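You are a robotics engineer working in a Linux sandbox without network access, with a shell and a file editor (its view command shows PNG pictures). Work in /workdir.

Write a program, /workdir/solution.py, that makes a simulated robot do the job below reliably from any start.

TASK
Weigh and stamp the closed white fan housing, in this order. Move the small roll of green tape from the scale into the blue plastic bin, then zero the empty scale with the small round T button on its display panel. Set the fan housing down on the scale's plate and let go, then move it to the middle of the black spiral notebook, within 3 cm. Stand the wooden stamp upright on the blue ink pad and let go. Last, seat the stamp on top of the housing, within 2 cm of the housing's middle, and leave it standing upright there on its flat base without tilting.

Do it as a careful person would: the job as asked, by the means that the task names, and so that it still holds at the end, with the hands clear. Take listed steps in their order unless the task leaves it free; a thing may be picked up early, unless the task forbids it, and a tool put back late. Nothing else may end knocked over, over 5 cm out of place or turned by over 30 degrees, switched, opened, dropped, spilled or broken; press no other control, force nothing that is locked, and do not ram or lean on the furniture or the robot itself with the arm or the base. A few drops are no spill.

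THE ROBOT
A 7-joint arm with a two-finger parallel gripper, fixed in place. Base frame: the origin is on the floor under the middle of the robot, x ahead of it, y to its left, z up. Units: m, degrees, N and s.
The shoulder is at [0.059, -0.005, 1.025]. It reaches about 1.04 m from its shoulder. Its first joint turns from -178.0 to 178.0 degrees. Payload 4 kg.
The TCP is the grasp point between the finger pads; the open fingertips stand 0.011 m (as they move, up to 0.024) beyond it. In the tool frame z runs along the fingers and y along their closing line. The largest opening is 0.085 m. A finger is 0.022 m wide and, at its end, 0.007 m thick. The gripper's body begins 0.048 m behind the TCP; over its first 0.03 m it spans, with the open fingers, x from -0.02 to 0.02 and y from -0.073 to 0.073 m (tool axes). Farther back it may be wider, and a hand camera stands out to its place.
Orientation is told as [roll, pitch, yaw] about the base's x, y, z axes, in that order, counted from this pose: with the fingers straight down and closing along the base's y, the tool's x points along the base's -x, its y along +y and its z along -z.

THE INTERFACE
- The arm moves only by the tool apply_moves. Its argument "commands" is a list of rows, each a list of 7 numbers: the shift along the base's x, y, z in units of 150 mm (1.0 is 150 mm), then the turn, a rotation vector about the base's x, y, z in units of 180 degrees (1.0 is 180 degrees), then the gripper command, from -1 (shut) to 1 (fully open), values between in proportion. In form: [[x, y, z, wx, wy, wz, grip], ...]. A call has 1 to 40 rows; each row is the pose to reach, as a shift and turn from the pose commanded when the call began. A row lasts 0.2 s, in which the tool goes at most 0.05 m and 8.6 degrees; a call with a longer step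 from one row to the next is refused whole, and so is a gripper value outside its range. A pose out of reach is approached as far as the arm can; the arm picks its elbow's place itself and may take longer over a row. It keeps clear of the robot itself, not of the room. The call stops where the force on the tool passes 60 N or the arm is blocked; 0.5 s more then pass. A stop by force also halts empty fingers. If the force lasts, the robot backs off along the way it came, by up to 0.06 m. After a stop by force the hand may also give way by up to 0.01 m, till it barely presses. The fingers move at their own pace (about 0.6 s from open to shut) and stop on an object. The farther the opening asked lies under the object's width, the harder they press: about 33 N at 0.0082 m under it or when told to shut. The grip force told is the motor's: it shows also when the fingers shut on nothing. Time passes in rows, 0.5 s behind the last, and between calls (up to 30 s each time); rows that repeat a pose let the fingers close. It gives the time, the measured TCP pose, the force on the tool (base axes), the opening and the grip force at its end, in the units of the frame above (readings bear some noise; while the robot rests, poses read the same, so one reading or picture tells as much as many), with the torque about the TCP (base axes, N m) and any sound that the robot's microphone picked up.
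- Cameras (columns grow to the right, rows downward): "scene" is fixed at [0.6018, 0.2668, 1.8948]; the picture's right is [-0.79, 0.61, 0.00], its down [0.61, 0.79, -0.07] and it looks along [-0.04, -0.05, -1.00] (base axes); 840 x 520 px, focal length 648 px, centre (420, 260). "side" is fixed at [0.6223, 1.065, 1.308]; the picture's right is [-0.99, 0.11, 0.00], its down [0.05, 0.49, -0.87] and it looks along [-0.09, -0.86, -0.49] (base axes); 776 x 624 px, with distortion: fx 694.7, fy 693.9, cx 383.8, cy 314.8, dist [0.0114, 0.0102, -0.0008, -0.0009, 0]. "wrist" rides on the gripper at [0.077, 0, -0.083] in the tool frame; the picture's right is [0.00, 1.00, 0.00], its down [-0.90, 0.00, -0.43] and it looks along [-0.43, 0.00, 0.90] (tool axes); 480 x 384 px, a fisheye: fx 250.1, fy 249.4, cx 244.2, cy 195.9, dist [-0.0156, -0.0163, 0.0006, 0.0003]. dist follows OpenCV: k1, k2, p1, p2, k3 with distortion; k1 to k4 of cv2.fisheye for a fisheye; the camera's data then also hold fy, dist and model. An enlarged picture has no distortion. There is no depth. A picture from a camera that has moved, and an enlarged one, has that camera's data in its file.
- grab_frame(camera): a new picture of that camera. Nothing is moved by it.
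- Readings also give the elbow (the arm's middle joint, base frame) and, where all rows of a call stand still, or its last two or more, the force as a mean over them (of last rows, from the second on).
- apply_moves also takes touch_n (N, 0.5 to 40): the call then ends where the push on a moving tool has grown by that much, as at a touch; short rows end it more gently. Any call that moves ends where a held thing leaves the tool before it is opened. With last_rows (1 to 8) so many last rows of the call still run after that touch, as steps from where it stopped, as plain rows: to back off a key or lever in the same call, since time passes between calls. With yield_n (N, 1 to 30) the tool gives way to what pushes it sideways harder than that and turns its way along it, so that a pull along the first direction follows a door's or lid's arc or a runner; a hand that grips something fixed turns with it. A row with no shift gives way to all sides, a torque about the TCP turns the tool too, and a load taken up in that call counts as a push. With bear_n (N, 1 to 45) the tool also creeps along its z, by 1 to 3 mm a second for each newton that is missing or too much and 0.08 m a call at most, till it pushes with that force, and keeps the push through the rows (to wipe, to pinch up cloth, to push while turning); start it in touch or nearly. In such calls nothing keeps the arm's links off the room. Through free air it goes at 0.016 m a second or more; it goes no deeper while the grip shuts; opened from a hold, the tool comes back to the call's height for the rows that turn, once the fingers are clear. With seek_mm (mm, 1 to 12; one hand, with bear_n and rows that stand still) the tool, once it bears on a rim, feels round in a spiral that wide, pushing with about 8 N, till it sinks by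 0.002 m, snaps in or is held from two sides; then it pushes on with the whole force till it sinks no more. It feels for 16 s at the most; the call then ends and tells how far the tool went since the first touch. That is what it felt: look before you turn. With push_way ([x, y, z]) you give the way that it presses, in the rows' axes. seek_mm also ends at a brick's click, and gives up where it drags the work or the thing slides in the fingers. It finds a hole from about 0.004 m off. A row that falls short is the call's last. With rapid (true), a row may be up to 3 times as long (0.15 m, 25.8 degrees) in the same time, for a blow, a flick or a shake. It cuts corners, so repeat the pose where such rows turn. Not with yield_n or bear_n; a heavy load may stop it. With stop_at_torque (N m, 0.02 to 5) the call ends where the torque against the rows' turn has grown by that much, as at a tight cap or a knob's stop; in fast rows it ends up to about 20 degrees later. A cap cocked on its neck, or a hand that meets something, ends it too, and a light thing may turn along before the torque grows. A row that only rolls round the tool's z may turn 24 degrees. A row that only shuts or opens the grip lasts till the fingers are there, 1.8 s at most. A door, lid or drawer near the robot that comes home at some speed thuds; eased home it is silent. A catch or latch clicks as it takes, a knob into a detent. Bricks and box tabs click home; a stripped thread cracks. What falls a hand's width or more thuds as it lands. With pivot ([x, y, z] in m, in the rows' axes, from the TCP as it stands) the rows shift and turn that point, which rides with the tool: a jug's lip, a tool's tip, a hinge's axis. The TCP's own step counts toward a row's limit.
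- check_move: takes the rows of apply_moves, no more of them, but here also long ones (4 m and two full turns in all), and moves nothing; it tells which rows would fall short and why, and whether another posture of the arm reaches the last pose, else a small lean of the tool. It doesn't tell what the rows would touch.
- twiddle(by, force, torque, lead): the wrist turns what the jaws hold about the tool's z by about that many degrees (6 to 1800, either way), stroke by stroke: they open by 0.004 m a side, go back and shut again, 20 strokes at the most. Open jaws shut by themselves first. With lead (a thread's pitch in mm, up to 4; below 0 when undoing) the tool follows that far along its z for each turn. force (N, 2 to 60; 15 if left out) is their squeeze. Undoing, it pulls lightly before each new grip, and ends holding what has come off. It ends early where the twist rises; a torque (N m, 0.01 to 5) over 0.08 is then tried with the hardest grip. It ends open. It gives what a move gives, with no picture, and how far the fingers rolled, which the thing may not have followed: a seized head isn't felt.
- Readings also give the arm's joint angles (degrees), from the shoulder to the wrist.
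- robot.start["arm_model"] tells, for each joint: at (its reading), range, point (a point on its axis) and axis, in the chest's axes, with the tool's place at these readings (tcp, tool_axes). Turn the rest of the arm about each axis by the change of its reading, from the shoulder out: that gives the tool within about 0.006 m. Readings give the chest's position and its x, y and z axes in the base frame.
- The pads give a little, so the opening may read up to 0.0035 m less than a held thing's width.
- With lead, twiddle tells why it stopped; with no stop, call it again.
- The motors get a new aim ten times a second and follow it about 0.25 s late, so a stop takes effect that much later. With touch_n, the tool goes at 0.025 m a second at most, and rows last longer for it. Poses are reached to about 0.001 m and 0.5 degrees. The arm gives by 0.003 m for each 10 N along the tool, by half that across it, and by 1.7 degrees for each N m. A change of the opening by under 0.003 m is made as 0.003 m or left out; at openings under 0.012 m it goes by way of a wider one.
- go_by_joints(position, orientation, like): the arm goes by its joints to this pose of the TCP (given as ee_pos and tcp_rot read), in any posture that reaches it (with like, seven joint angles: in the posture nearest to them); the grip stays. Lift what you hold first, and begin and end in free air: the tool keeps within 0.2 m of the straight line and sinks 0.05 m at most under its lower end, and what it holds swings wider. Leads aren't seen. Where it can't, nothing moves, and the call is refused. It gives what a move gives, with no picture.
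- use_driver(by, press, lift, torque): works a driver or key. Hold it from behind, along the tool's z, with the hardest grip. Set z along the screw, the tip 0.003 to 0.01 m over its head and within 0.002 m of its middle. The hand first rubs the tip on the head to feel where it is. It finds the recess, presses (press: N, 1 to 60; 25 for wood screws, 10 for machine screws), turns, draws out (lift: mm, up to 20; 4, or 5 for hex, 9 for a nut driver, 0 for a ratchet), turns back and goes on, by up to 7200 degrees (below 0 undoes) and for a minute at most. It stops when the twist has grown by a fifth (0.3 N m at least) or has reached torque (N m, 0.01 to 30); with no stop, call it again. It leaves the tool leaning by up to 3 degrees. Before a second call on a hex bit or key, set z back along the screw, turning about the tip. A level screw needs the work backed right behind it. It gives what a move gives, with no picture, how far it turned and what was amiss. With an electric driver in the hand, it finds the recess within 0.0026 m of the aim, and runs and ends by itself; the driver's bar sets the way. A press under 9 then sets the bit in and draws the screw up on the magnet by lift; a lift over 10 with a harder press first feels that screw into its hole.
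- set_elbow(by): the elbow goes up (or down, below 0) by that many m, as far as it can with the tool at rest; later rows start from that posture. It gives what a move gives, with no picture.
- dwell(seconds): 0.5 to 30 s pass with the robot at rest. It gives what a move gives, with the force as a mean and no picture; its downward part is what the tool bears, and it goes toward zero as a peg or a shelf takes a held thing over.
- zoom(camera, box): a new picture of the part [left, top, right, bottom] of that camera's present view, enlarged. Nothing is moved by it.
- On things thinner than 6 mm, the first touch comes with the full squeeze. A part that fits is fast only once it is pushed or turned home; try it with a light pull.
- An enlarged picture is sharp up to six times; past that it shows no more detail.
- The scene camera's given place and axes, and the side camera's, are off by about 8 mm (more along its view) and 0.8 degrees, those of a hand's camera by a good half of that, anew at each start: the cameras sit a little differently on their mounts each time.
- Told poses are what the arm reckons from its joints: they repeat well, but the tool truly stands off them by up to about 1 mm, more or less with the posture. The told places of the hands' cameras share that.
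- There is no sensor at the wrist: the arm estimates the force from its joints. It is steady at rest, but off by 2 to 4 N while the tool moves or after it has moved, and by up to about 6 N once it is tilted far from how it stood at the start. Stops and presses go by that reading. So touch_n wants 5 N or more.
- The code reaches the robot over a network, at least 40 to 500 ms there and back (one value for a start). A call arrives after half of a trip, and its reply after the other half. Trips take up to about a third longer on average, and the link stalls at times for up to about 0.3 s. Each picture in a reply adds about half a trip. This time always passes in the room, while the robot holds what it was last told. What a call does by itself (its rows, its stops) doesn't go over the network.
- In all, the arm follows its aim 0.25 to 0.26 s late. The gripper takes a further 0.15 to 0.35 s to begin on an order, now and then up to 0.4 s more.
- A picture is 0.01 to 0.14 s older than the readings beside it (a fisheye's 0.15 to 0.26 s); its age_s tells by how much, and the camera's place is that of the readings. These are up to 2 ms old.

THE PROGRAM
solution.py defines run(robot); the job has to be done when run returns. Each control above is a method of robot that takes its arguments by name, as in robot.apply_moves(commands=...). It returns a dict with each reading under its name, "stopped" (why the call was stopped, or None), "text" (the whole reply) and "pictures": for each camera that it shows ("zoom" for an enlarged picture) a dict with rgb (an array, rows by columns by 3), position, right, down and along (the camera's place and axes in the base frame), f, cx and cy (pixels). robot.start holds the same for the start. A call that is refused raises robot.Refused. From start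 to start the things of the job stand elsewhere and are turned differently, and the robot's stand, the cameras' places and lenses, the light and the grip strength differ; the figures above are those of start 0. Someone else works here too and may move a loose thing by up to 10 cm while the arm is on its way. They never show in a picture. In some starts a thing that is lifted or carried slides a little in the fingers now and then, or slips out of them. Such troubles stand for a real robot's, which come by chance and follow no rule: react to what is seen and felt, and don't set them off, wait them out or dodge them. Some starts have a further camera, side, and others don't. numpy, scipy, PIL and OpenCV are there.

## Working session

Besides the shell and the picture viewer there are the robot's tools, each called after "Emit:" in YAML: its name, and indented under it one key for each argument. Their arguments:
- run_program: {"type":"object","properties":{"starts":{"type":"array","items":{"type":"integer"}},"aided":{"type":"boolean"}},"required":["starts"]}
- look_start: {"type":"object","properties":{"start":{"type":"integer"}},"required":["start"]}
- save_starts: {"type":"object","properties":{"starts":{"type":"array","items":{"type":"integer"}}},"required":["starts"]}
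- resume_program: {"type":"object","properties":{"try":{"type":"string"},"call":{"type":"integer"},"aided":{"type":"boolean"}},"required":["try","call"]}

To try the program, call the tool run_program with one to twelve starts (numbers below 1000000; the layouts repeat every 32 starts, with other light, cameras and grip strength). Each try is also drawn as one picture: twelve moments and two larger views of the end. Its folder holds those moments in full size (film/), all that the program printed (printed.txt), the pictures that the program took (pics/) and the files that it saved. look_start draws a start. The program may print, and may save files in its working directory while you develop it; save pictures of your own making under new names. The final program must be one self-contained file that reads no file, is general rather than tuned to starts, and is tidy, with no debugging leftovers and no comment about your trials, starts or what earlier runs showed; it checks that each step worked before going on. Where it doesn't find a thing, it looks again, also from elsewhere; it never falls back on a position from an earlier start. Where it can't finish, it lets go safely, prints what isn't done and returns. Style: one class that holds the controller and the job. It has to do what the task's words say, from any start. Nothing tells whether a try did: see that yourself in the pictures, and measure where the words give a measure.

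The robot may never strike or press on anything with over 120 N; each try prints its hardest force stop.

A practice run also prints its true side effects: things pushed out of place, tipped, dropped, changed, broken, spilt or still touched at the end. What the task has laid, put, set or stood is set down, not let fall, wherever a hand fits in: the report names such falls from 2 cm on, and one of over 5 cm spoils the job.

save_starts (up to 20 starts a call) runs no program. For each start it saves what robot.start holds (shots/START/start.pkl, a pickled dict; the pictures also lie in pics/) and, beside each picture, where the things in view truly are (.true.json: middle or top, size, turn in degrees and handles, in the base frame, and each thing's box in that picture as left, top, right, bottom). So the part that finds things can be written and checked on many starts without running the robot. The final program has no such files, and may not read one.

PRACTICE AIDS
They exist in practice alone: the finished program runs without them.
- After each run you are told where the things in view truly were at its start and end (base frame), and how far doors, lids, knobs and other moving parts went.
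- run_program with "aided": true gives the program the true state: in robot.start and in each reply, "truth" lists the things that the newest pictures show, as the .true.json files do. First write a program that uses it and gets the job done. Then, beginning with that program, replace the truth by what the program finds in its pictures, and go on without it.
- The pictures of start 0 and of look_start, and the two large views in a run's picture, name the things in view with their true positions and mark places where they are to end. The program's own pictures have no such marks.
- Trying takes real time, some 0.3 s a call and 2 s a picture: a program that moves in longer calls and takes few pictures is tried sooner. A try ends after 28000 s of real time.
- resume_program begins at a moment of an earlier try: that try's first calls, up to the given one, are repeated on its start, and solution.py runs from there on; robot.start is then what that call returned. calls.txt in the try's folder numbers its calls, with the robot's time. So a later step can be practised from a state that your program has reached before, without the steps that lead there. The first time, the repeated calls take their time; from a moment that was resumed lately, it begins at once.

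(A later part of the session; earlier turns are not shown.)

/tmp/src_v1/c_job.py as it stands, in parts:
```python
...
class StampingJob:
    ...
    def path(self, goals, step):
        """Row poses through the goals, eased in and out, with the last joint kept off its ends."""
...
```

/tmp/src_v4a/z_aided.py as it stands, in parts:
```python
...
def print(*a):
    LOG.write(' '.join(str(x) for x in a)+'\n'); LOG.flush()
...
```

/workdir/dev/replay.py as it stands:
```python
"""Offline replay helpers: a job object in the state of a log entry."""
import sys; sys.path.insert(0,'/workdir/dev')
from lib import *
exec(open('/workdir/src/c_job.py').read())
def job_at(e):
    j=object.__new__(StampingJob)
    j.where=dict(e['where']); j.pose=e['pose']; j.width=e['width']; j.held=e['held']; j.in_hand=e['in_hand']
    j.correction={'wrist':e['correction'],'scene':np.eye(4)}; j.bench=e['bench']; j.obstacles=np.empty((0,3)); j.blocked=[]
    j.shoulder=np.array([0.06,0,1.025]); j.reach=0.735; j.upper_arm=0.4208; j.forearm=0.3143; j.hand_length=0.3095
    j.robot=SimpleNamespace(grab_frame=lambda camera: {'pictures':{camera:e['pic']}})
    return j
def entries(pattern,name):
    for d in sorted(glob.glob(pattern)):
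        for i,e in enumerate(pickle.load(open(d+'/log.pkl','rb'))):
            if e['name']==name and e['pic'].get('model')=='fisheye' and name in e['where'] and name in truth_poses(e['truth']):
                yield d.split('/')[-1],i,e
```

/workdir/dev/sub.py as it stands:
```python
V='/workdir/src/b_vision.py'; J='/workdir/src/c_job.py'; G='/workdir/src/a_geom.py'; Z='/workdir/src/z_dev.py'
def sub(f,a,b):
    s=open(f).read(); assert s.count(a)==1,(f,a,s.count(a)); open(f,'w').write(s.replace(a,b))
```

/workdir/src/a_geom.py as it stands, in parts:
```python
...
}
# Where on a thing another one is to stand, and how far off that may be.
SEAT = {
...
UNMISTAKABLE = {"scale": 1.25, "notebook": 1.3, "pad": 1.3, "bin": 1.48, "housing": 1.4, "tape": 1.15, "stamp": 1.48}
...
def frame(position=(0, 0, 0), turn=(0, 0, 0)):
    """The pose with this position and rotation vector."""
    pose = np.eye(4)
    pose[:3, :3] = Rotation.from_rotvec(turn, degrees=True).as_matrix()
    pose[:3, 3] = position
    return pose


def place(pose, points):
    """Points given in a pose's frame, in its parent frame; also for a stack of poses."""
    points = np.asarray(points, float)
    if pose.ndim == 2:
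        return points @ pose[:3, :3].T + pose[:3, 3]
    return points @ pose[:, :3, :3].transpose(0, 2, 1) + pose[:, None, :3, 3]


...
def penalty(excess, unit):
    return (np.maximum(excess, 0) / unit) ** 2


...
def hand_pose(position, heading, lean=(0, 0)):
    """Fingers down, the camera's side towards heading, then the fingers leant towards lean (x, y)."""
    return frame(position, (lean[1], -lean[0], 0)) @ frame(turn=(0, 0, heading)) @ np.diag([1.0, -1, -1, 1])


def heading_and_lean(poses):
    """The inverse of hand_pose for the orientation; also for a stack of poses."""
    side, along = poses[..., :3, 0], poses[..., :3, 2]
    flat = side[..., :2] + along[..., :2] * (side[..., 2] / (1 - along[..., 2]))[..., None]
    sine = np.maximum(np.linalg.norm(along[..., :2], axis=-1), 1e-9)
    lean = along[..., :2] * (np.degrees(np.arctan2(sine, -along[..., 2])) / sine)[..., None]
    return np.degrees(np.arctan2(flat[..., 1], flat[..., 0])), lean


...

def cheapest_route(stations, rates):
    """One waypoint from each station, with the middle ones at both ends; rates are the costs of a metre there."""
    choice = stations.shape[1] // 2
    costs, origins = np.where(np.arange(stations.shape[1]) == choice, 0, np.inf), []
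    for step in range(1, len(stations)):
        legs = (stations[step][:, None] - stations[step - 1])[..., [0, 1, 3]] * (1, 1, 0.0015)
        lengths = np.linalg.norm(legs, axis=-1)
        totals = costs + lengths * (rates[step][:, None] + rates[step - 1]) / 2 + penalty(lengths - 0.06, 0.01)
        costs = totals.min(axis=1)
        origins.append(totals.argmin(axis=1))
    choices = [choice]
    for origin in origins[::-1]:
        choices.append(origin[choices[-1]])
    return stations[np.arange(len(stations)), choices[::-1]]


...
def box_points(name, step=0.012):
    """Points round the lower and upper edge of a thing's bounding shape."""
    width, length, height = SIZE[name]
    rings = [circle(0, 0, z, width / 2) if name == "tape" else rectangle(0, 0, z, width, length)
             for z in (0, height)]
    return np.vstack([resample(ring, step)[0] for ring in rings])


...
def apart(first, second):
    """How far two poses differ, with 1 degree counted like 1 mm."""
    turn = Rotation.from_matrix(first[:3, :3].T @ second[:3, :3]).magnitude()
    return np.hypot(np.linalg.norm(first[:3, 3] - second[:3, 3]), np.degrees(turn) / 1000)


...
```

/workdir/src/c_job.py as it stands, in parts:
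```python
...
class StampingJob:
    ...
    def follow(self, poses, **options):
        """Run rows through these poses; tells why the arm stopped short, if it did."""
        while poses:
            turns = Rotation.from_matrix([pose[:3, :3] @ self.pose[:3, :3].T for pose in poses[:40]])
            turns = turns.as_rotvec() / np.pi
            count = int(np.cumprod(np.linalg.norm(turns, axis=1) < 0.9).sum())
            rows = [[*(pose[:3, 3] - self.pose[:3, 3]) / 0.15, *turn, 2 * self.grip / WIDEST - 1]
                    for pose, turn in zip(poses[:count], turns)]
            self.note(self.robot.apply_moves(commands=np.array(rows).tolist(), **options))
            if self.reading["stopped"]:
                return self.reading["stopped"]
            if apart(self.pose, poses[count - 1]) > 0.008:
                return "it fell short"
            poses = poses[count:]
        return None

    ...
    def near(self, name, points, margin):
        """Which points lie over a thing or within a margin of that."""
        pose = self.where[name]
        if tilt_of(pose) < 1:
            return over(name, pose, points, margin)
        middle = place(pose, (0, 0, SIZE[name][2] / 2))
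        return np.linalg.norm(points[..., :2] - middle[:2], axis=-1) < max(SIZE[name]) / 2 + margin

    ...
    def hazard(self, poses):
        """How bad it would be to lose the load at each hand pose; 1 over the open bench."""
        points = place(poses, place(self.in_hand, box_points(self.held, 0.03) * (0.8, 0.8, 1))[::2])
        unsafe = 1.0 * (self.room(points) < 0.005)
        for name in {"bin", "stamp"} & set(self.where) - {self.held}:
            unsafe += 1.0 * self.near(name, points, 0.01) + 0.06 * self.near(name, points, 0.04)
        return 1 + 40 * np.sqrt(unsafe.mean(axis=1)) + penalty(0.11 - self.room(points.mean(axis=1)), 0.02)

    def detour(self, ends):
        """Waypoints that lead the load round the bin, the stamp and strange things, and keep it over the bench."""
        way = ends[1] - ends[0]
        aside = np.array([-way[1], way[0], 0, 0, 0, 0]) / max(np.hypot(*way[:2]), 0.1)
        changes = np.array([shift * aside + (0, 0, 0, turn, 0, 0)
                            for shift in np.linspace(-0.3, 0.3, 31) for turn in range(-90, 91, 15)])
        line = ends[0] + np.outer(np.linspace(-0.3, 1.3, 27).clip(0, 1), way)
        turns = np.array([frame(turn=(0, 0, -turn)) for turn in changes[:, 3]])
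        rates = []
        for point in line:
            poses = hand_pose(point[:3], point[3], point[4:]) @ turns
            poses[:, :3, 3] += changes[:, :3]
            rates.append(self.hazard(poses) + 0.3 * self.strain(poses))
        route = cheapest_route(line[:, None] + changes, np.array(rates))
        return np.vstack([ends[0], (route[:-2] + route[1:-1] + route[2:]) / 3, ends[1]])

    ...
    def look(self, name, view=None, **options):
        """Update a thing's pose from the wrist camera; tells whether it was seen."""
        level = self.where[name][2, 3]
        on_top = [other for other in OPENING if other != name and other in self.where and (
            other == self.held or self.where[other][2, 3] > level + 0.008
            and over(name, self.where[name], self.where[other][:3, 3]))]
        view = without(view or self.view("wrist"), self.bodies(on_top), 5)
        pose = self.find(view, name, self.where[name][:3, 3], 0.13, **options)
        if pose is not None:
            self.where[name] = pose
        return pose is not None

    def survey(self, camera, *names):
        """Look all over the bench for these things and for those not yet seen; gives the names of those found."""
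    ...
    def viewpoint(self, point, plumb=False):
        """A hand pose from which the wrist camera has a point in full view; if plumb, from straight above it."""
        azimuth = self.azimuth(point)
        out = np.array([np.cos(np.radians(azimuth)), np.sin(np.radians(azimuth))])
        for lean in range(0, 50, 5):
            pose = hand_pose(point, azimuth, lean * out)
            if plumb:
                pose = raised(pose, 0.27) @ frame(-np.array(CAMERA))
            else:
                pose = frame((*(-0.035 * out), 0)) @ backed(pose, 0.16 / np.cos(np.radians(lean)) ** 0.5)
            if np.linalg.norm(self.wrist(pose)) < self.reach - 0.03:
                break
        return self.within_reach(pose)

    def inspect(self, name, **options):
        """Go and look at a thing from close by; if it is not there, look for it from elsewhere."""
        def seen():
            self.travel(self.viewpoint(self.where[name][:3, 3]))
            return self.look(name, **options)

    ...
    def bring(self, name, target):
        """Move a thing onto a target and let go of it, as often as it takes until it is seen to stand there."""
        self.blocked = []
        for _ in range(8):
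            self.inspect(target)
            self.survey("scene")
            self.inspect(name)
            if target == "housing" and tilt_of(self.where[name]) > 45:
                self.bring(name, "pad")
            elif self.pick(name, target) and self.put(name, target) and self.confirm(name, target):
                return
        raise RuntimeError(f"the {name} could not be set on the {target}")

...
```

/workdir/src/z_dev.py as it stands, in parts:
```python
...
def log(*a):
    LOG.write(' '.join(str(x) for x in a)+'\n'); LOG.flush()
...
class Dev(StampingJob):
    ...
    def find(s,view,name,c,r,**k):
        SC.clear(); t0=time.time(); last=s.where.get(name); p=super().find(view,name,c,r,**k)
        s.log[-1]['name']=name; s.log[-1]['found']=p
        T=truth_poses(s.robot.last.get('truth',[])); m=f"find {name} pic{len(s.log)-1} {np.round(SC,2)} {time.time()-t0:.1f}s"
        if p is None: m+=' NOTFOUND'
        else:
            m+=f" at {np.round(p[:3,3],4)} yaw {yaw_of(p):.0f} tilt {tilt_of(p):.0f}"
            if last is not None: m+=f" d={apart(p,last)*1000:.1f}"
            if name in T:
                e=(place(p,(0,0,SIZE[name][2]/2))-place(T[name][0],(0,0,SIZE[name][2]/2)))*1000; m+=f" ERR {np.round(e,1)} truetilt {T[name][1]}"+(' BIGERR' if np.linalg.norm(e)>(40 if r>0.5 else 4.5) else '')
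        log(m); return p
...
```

View /tmp/m.png

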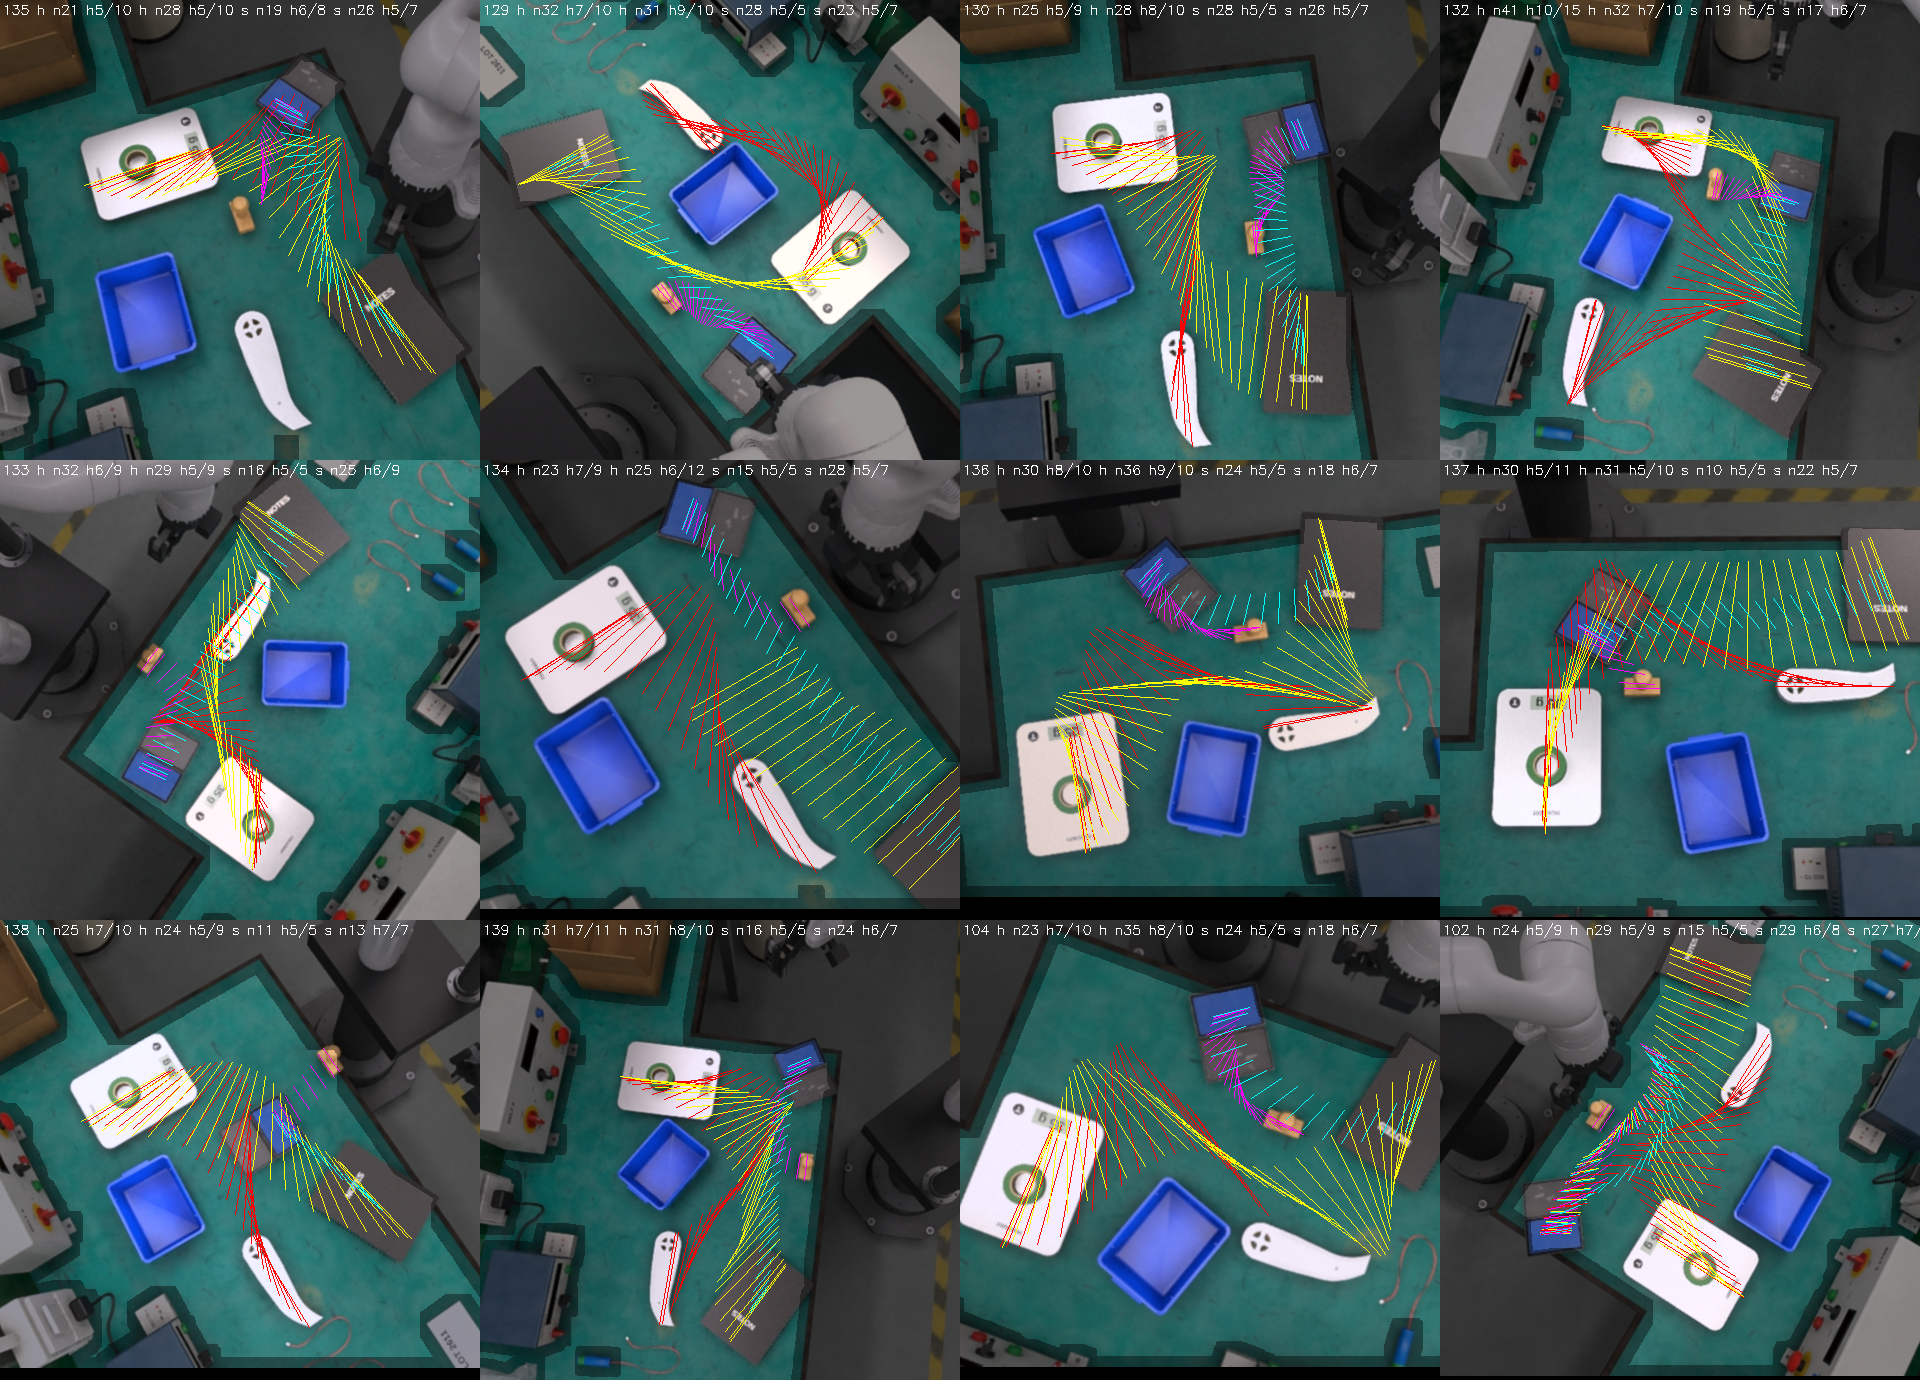

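```bash
cd /workdir && python - <<'E'
exec(open('dev/sub.py').read())
sub(G,'''    """Fingers down, the camera's side towards heading, then the fingers leant towards lean (x, y)."""
    return frame(position, (lean[1], -lean[0], 0)) @ frame(turn=(0, 0, heading)) @ np.diag([1.0, -1, -1, 1])
''','''    """Fingers down and the camera's side towards heading; lean tips the fingers that way and to its left."""
    return frame(position, (0, 0, heading)) @ frame(turn=(lean[1], -lean[0], 0)) @ np.diag([1.0, -1, -1, 1])
''')
sub(G,'''    sine = np.maximum(np.linalg.norm(along[..., :2], axis=-1), 1e-9)
    lean = along[..., :2] * (np.degrees(np.arctan2(sine, -along[..., 2])) / sine)[..., None]
    return np.degrees(np.arctan2(flat[..., 1], flat[..., 0])), lean
''','''    heading = np.arctan2(flat[..., 1], flat[..., 0])
    way = np.arctan2(along[..., 1], along[..., 0]) - heading
    angle = np.degrees(np.arctan2(np.linalg.norm(along[..., :2], axis=-1), -along[..., 2]))
    return np.degrees(heading), np.stack([angle * np.cos(way), angle * np.sin(way)], axis=-1)
''')
sub(G,'''def cheapest_route(stations, rates):''','''def steps_between(first, second):
    """Poses after one and up to another, as few as the limits of a row allow."""
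    shift = second[:3, 3] - first[:3, 3]
    turn = Rotation.from_matrix(second[:3, :3] @ first[:3, :3].T).as_rotvec(degrees=True)
    count = int(max(np.linalg.norm(shift) / 0.046, np.linalg.norm(turn) / 8)) + 1
    return [frame(first[:3, 3] + share * shift, share * turn) @ frame(-first[:3, 3]) @ first
            for share in np.arange(1, count + 1) / count]


def cheapest_route(stations, rates):''')
sub(J,'''        while poses:
            turns = ''','''        while poses:
            poses = [step for ends in zip([self.pose, *poses], poses) for step in steps_between(*ends)]
            turns = ''')
sub(J,"pose = hand_pose(point, azimuth, lean * out)","pose = hand_pose(point, azimuth, (lean, 0))")
sub(J,'''        turns = np.array([frame(turn=(0, 0, -turn)) for turn in changes[:, 3]])
        rates = []
        for point in line:
            poses = hand_pose(point[:3], point[3], point[4:]) @ turns
            poses[:, :3, 3] += changes[:, :3]
''','''        moves = np.array([frame(change[:3], (0, 0, change[3])) for change in changes])
        rates = []
        for point in line:
            poses = frame(point[:3]) @ moves @ hand_pose((0, 0, 0), point[3], point[4:])
''')
sub(J,'''        points = place(poses, place(self.in_hand, box_points(self.held, 0.03) * (0.8, 0.8, 1))[::2])
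        unsafe = 1.0 * (self.room(points) < 0.005)
        for name in {"bin", "stamp"} & set(self.where) - {self.held}:
            unsafe += 1.0 * self.near(name, points, 0.01) + 0.06 * self.near(name, points, 0.04)
        return 1 + 40 * np.sqrt(unsafe.mean(axis=1)) + penalty(0.11 - self.room(points.mean(axis=1)), 0.02)
''','''        points = place(poses, place(self.in_hand, box_points(self.held, 0.03)))
        room = self.room(points)
        onto, beside = room == 0, room < 0.02
        for name in {"bin", "stamp"} & set(self.where) - {self.held}:
            onto, beside = onto | self.near(name, points, 0.003), beside | self.near(name, points, 0.04)
        return (1 + 50 * onto.mean(axis=1) ** 0.7 + 4 * beside.any(axis=1)
                + penalty(0.11 - self.room(points.mean(axis=1)), 0.02))
''')
E
grep -n "hand_pose(\|heading_and_lean(" src/[abc]_*.py | cut -c1-170; python - <<'E'
import sys; sys.path.insert(0,'/workdir/dev')
from lib import *
rng=np.random.default_rng(0)
for _ in range(5):
    h,l=rng.uniform(-180,180),rng.uniform(-60,60,2); print(round(h,3),l.round(3),heading_and_lean(hand_pose((0,0,0),h,l)))
a,b=hand_pose((0.1,0.2,0.9),10,(5,5)),hand_pose((0.2,0.2,0.9),30,(5,5)); S=steps_between(a,b); print(len(S),apart(S[-1],b),[round(apart(a,s),4) for s in S])
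E
time python dev/route.py 135 129 130 132 133 134 136 137 138 139 104 102
```

```text
src/a_geom.py:83:def hand_pose(position, heading, lean=(0, 0)):
src/a_geom.py:88:def heading_and_lean(poses):
src/a_geom.py:233:        return (np.array([backed(frame((0, 0, 0.067), (0, 0, turn)) @ hand_pose((0, 0, 0), 0, (pitch, 0)),
src/a_geom.py:248:        pose = spot @ frame(turn=(roll, 0, 0)) @ hand_pose((0, 0, 0), 0, (pitch, 0))
src/c_job.py:68:            heading, lean = heading_and_lean(pose)
src/c_job.py:74:        return [self.within_reach(hand_pose(point[:3], point[3], point[4:])) for point in waypoints]
src/c_job.py:152:            poses = frame(point[:3]) @ moves @ hand_pose((0, 0, 0), point[3], point[4:])
src/c_job.py:189:            self.move(hand_pose(position, azimuth), step=0.03)
src/c_job.py:306:            pose = hand_pose(point, azimuth, (lean, 0))
src/c_job.py:392:        heading, lean = heading_and_lean(poses)
src/c_job.py:607:        return backed(hand_pose(top, self.azimuth(top)), fingertip(0))
49.306 [-27.626 -55.083] (np.float64(49.30620743572354), array([-27.62559435, -55.08317713]))
-174.05 [37.592 49.531] (np.float64(-174.05005120972953), array([37.5924287 , 49.53066927]))
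38.389 [27.54   5.235] (np.float64(38.38887927618476), array([27.53958732,  5.23499898]))
156.626 [ 37.902 -59.671] (np.float64(156.62607256359655), array([ 37.90242649, -59.67137998]))
128.666 [-55.97   27.559] (np.float64(128.66553957152496), array([-55.96973096,  27.55865357]))
3 5.987782495657258e-18 [np.float64(0.034), np.float64(0.068), np.float64(0.102)]
real	0m8.570s
user	0m14.986s
sys	0m0.616s
```

View /tmp/m.png

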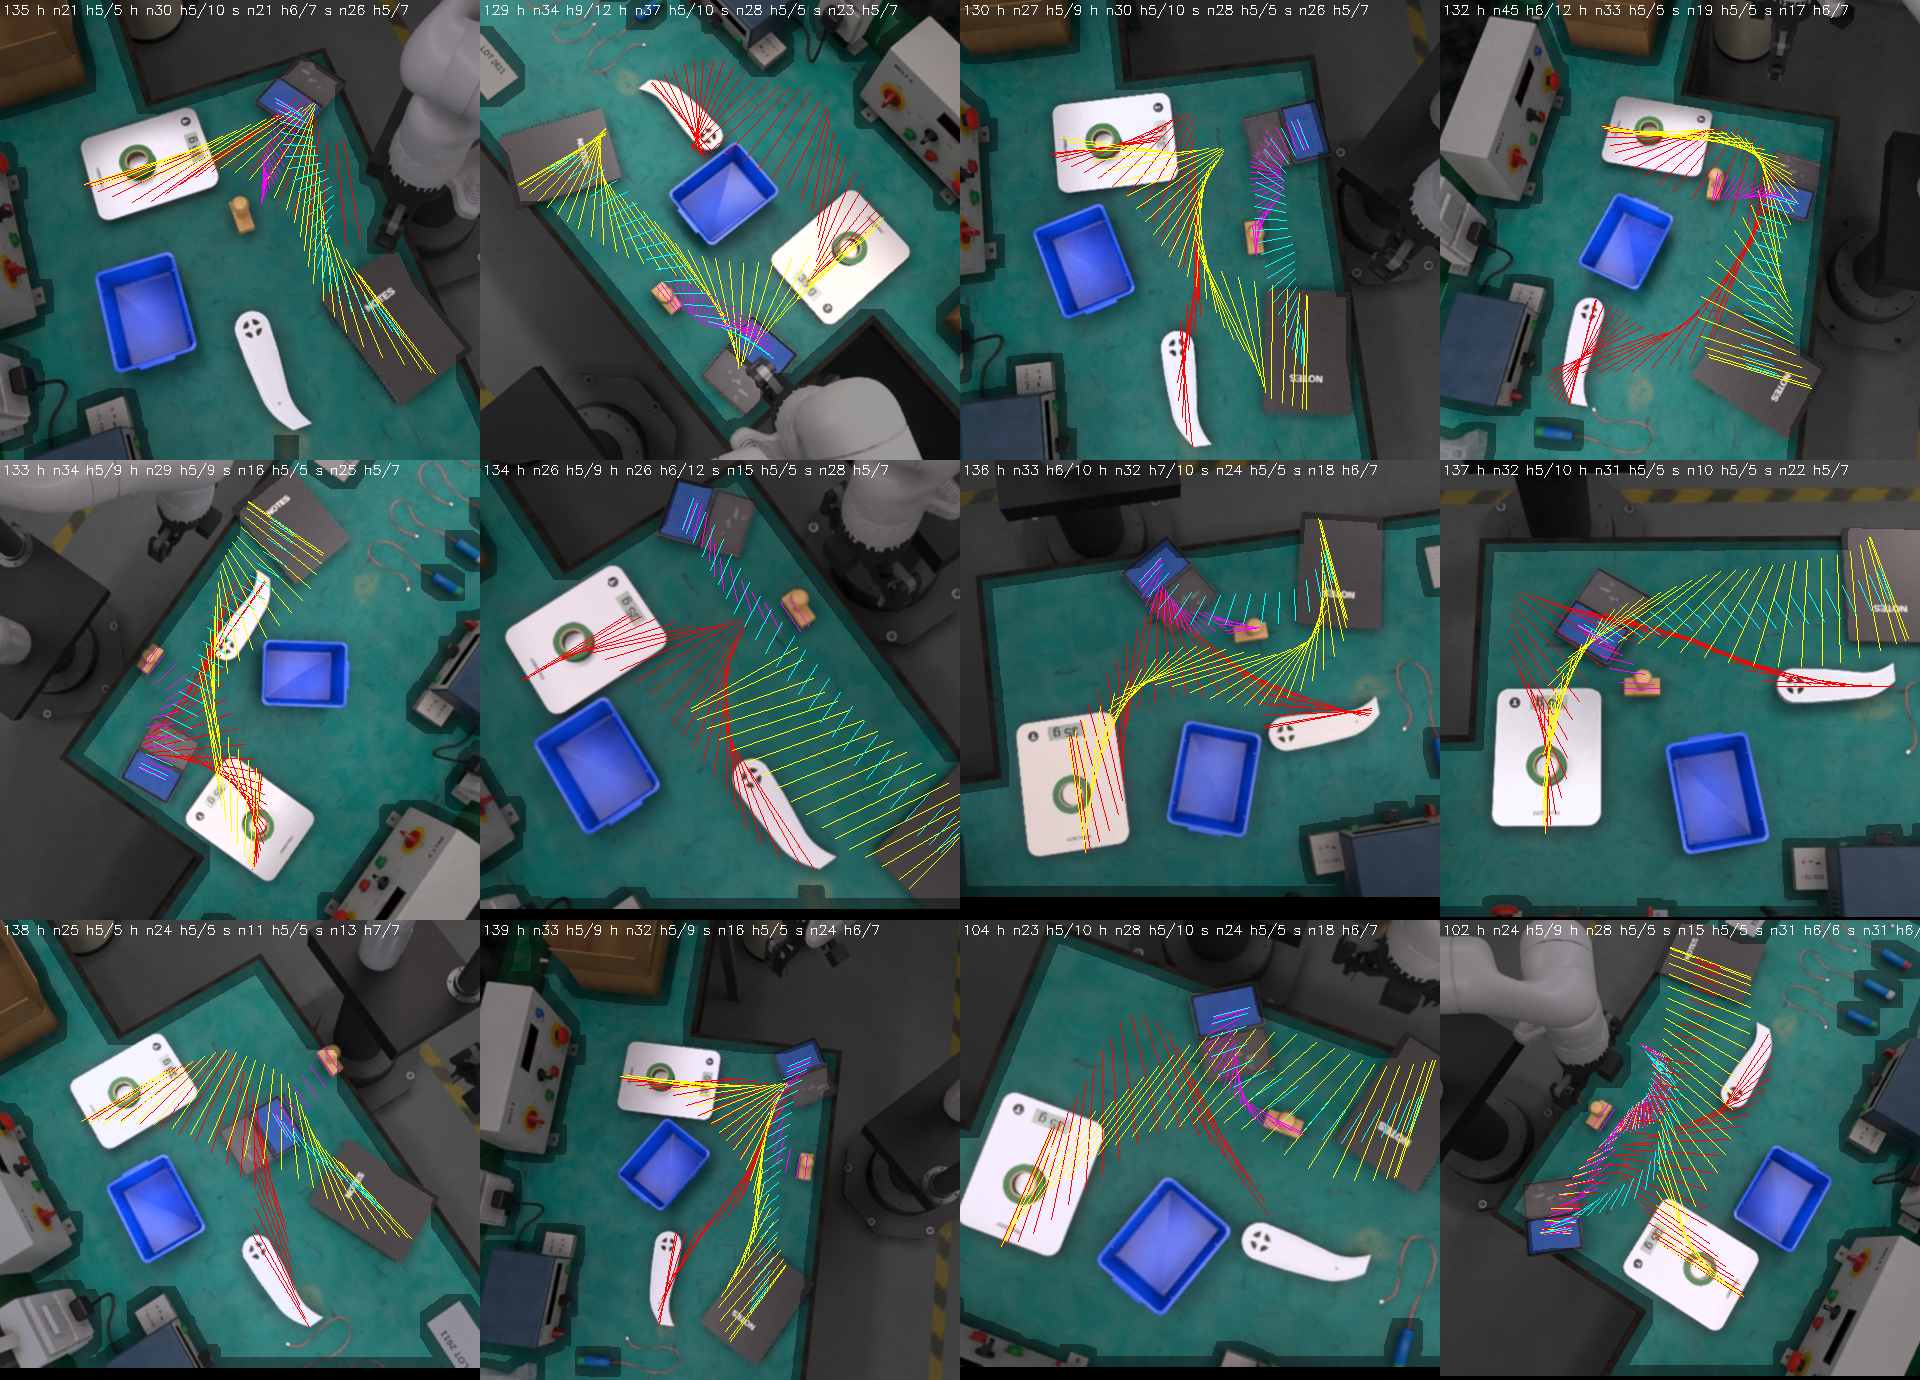

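```bash
cd /workdir && cat > dev/moved.py <<'E'
import sys; sys.path.insert(0,'/workdir/dev')
from lib import *
for d in sorted(x for p in sys.argv[1:] for x in glob.glob(p)):
    L=pickle.load(open(d+'/log.pkl','rb')); last={}; heldsince=set()
    for i,e in enumerate(L):
        if e.get('held'): heldsince.add(e['held'])
        for t in e['truth']:
            n=t['name']
            if 'centre' not in t or n in ('fan wheel',): continue
            c=np.array(t['centre']); short={'insulating tape':'tape','closed fan housing':'housing','rubber stamp':'stamp'}.get(n,n)
            if n=='ink pad' : n+=str('top' in t)
            if n in last and 'lead' not in n and np.linalg.norm(c-last[n][0])>0.012 and short not in heldsince:
                j=last[n][1]; print(d[5:],n,f"moved {np.linalg.norm(c-last[n][0])*100:.0f}cm between pic{j}({L[j]['name']}) and pic{i}({e['name']}) t={L[j]['t']}..{e['t']} held={e.get('held')} hand {np.linalg.norm(e['pose'][:3,3]-last[n][0]):.2f}")
            last[n]=(c,i)
            if e.get('held')!=short: heldsince.discard(short)
E
python dev/moved.py 'runs/009_*' 'runs/01[0167]_*' 'runs/021_*' | cut -c1-170
```

```text
009_start10 closed fan housing moved 7cm between pic19(housing) and pic20(notebook) t=149.7..164.4 held=None hand 0.55
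009_start8 insulating tape moved 7cm between pic3(tape) and pic4(tape) t=44.4..50.0 held=None hand 0.07
010_start17 closed fan housing moved 57cm between pic58(housing) and pic59(notebook) t=375.5..392.6 held=None hand 0.58
010_start20 insulating tape moved 7cm between pic3(tape) and pic4(tape) t=39.1..46.8 held=None hand 0.07
010_start21 closed fan housing moved 5cm between pic18(housing) and pic19(housing) t=142.8..148.9 held=None hand 0.06
011_start25 closed fan housing moved 4cm between pic18(housing) and pic19(housing) t=140.8..146.7 held=None hand 0.06
016_start26 closed fan housing moved 8cm between pic14(wrist) and pic15(housing) t=93.1..100.3 held=None hand 0.07
016_start42 closed fan housing moved 5cm between pic23(housing) and pic24(housing) t=149.3..155.2 held=None hand 0.06
017_start102 rubber stamp moved 47cm between pic41(stamp) and pic42(housing) t=242.7..256.9 held=None hand 0.67
017_start102 rubber stamp moved 10cm between pic83(stamp) and pic84(pad) t=480.3..494.8 held=None hand 0.48
017_start104 closed fan housing moved 18cm between pic15(housing) and pic16(scale) t=97.4..112.8 held=None hand 0.46
017_start107 insulating tape moved 6cm between pic4(tape) and pic5(tape) t=46.5..53.4 held=None hand 0.07
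017_start108 insulating tape moved 10cm between pic4(tape) and pic5(tape) t=32.1..40.4 held=None hand 0.07
017_start110 closed fan housing moved 3cm between pic21(housing) and pic22(housing) t=133.5..140.2 held=None hand 0.06
017_start112 insulating tape moved 7cm between pic4(tape) and pic5(tape) t=36.2..41.9 held=None hand 0.07
021_start129 insulating tape moved 7cm between pic4(tape) and pic5(tape) t=44.5..50.1 held=None hand 0.07
021_start130 closed fan housing moved 3cm between pic21(housing) and pic22(housing) t=133.9..140.1 held=None hand 0.06
021_start130 closed fan housing moved 3cm between pic26(housing) and pic27(notebook) t=156.5..171.1 held=None hand 0.56
021_start134 insulating tape moved 7cm between pic4(tape) and pic5(tape) t=38.5..45.6 held=None hand 0.07
021_start134 closed fan housing moved 28cm between pic26(housing) and pic27(notebook) t=162.8..179.2 held=None hand 0.66
021_start135 closed fan housing moved 35cm between pic15(housing) and pic16(scale) t=105.2..121.4 held=None hand 0.44
021_start135 rubber stamp moved 9cm between pic37(stamp) and pic38(pad) t=222.7..235.8 held=None hand 0.29
021_start138 insulating tape moved 7cm between pic4(tape) and pic5(tape) t=46.1..52.7 held=None hand 0.07
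```

```bash
cd /workdir && python - <<'E'
exec(open('dev/sub.py').read())
sub(J,'''        for name in {"bin", "stamp"} & set(self.where) - {self.held}:
            onto''','''        for name in TALL & set(self.where) - {self.held}:
            onto''')
sub(J,'''            self.survey("scene")
            self.inspect(name)
''','''            self.survey("scene")
            for other in TALL & set(self.where) - {name, target}:
                self.look(other, self.overview, least=UNMISTAKABLE[other])
            self.inspect(name)
''')
sub(G,'''# Where on a thing another one is to stand''','''TALL = {"bin", "stamp"}
# Where on a thing another one is to stand''')
sub(J,'''        """Update a thing's pose from the wrist camera; tells whether it was seen."""''','''        """Update a thing's pose from a view, else from a new wrist picture; tells whether it was seen."""''')
sub(Z,"(40 if r>0.5 else 4.5)","(40 if r>0.5 else 15 if 'least' in k else 5.5)")
E
dev/build.sh src/z_dev.py; awk 'length>120{print FILENAME": "FNR": "length}' src/[abc]_*.py
```

```text
(no output)
```

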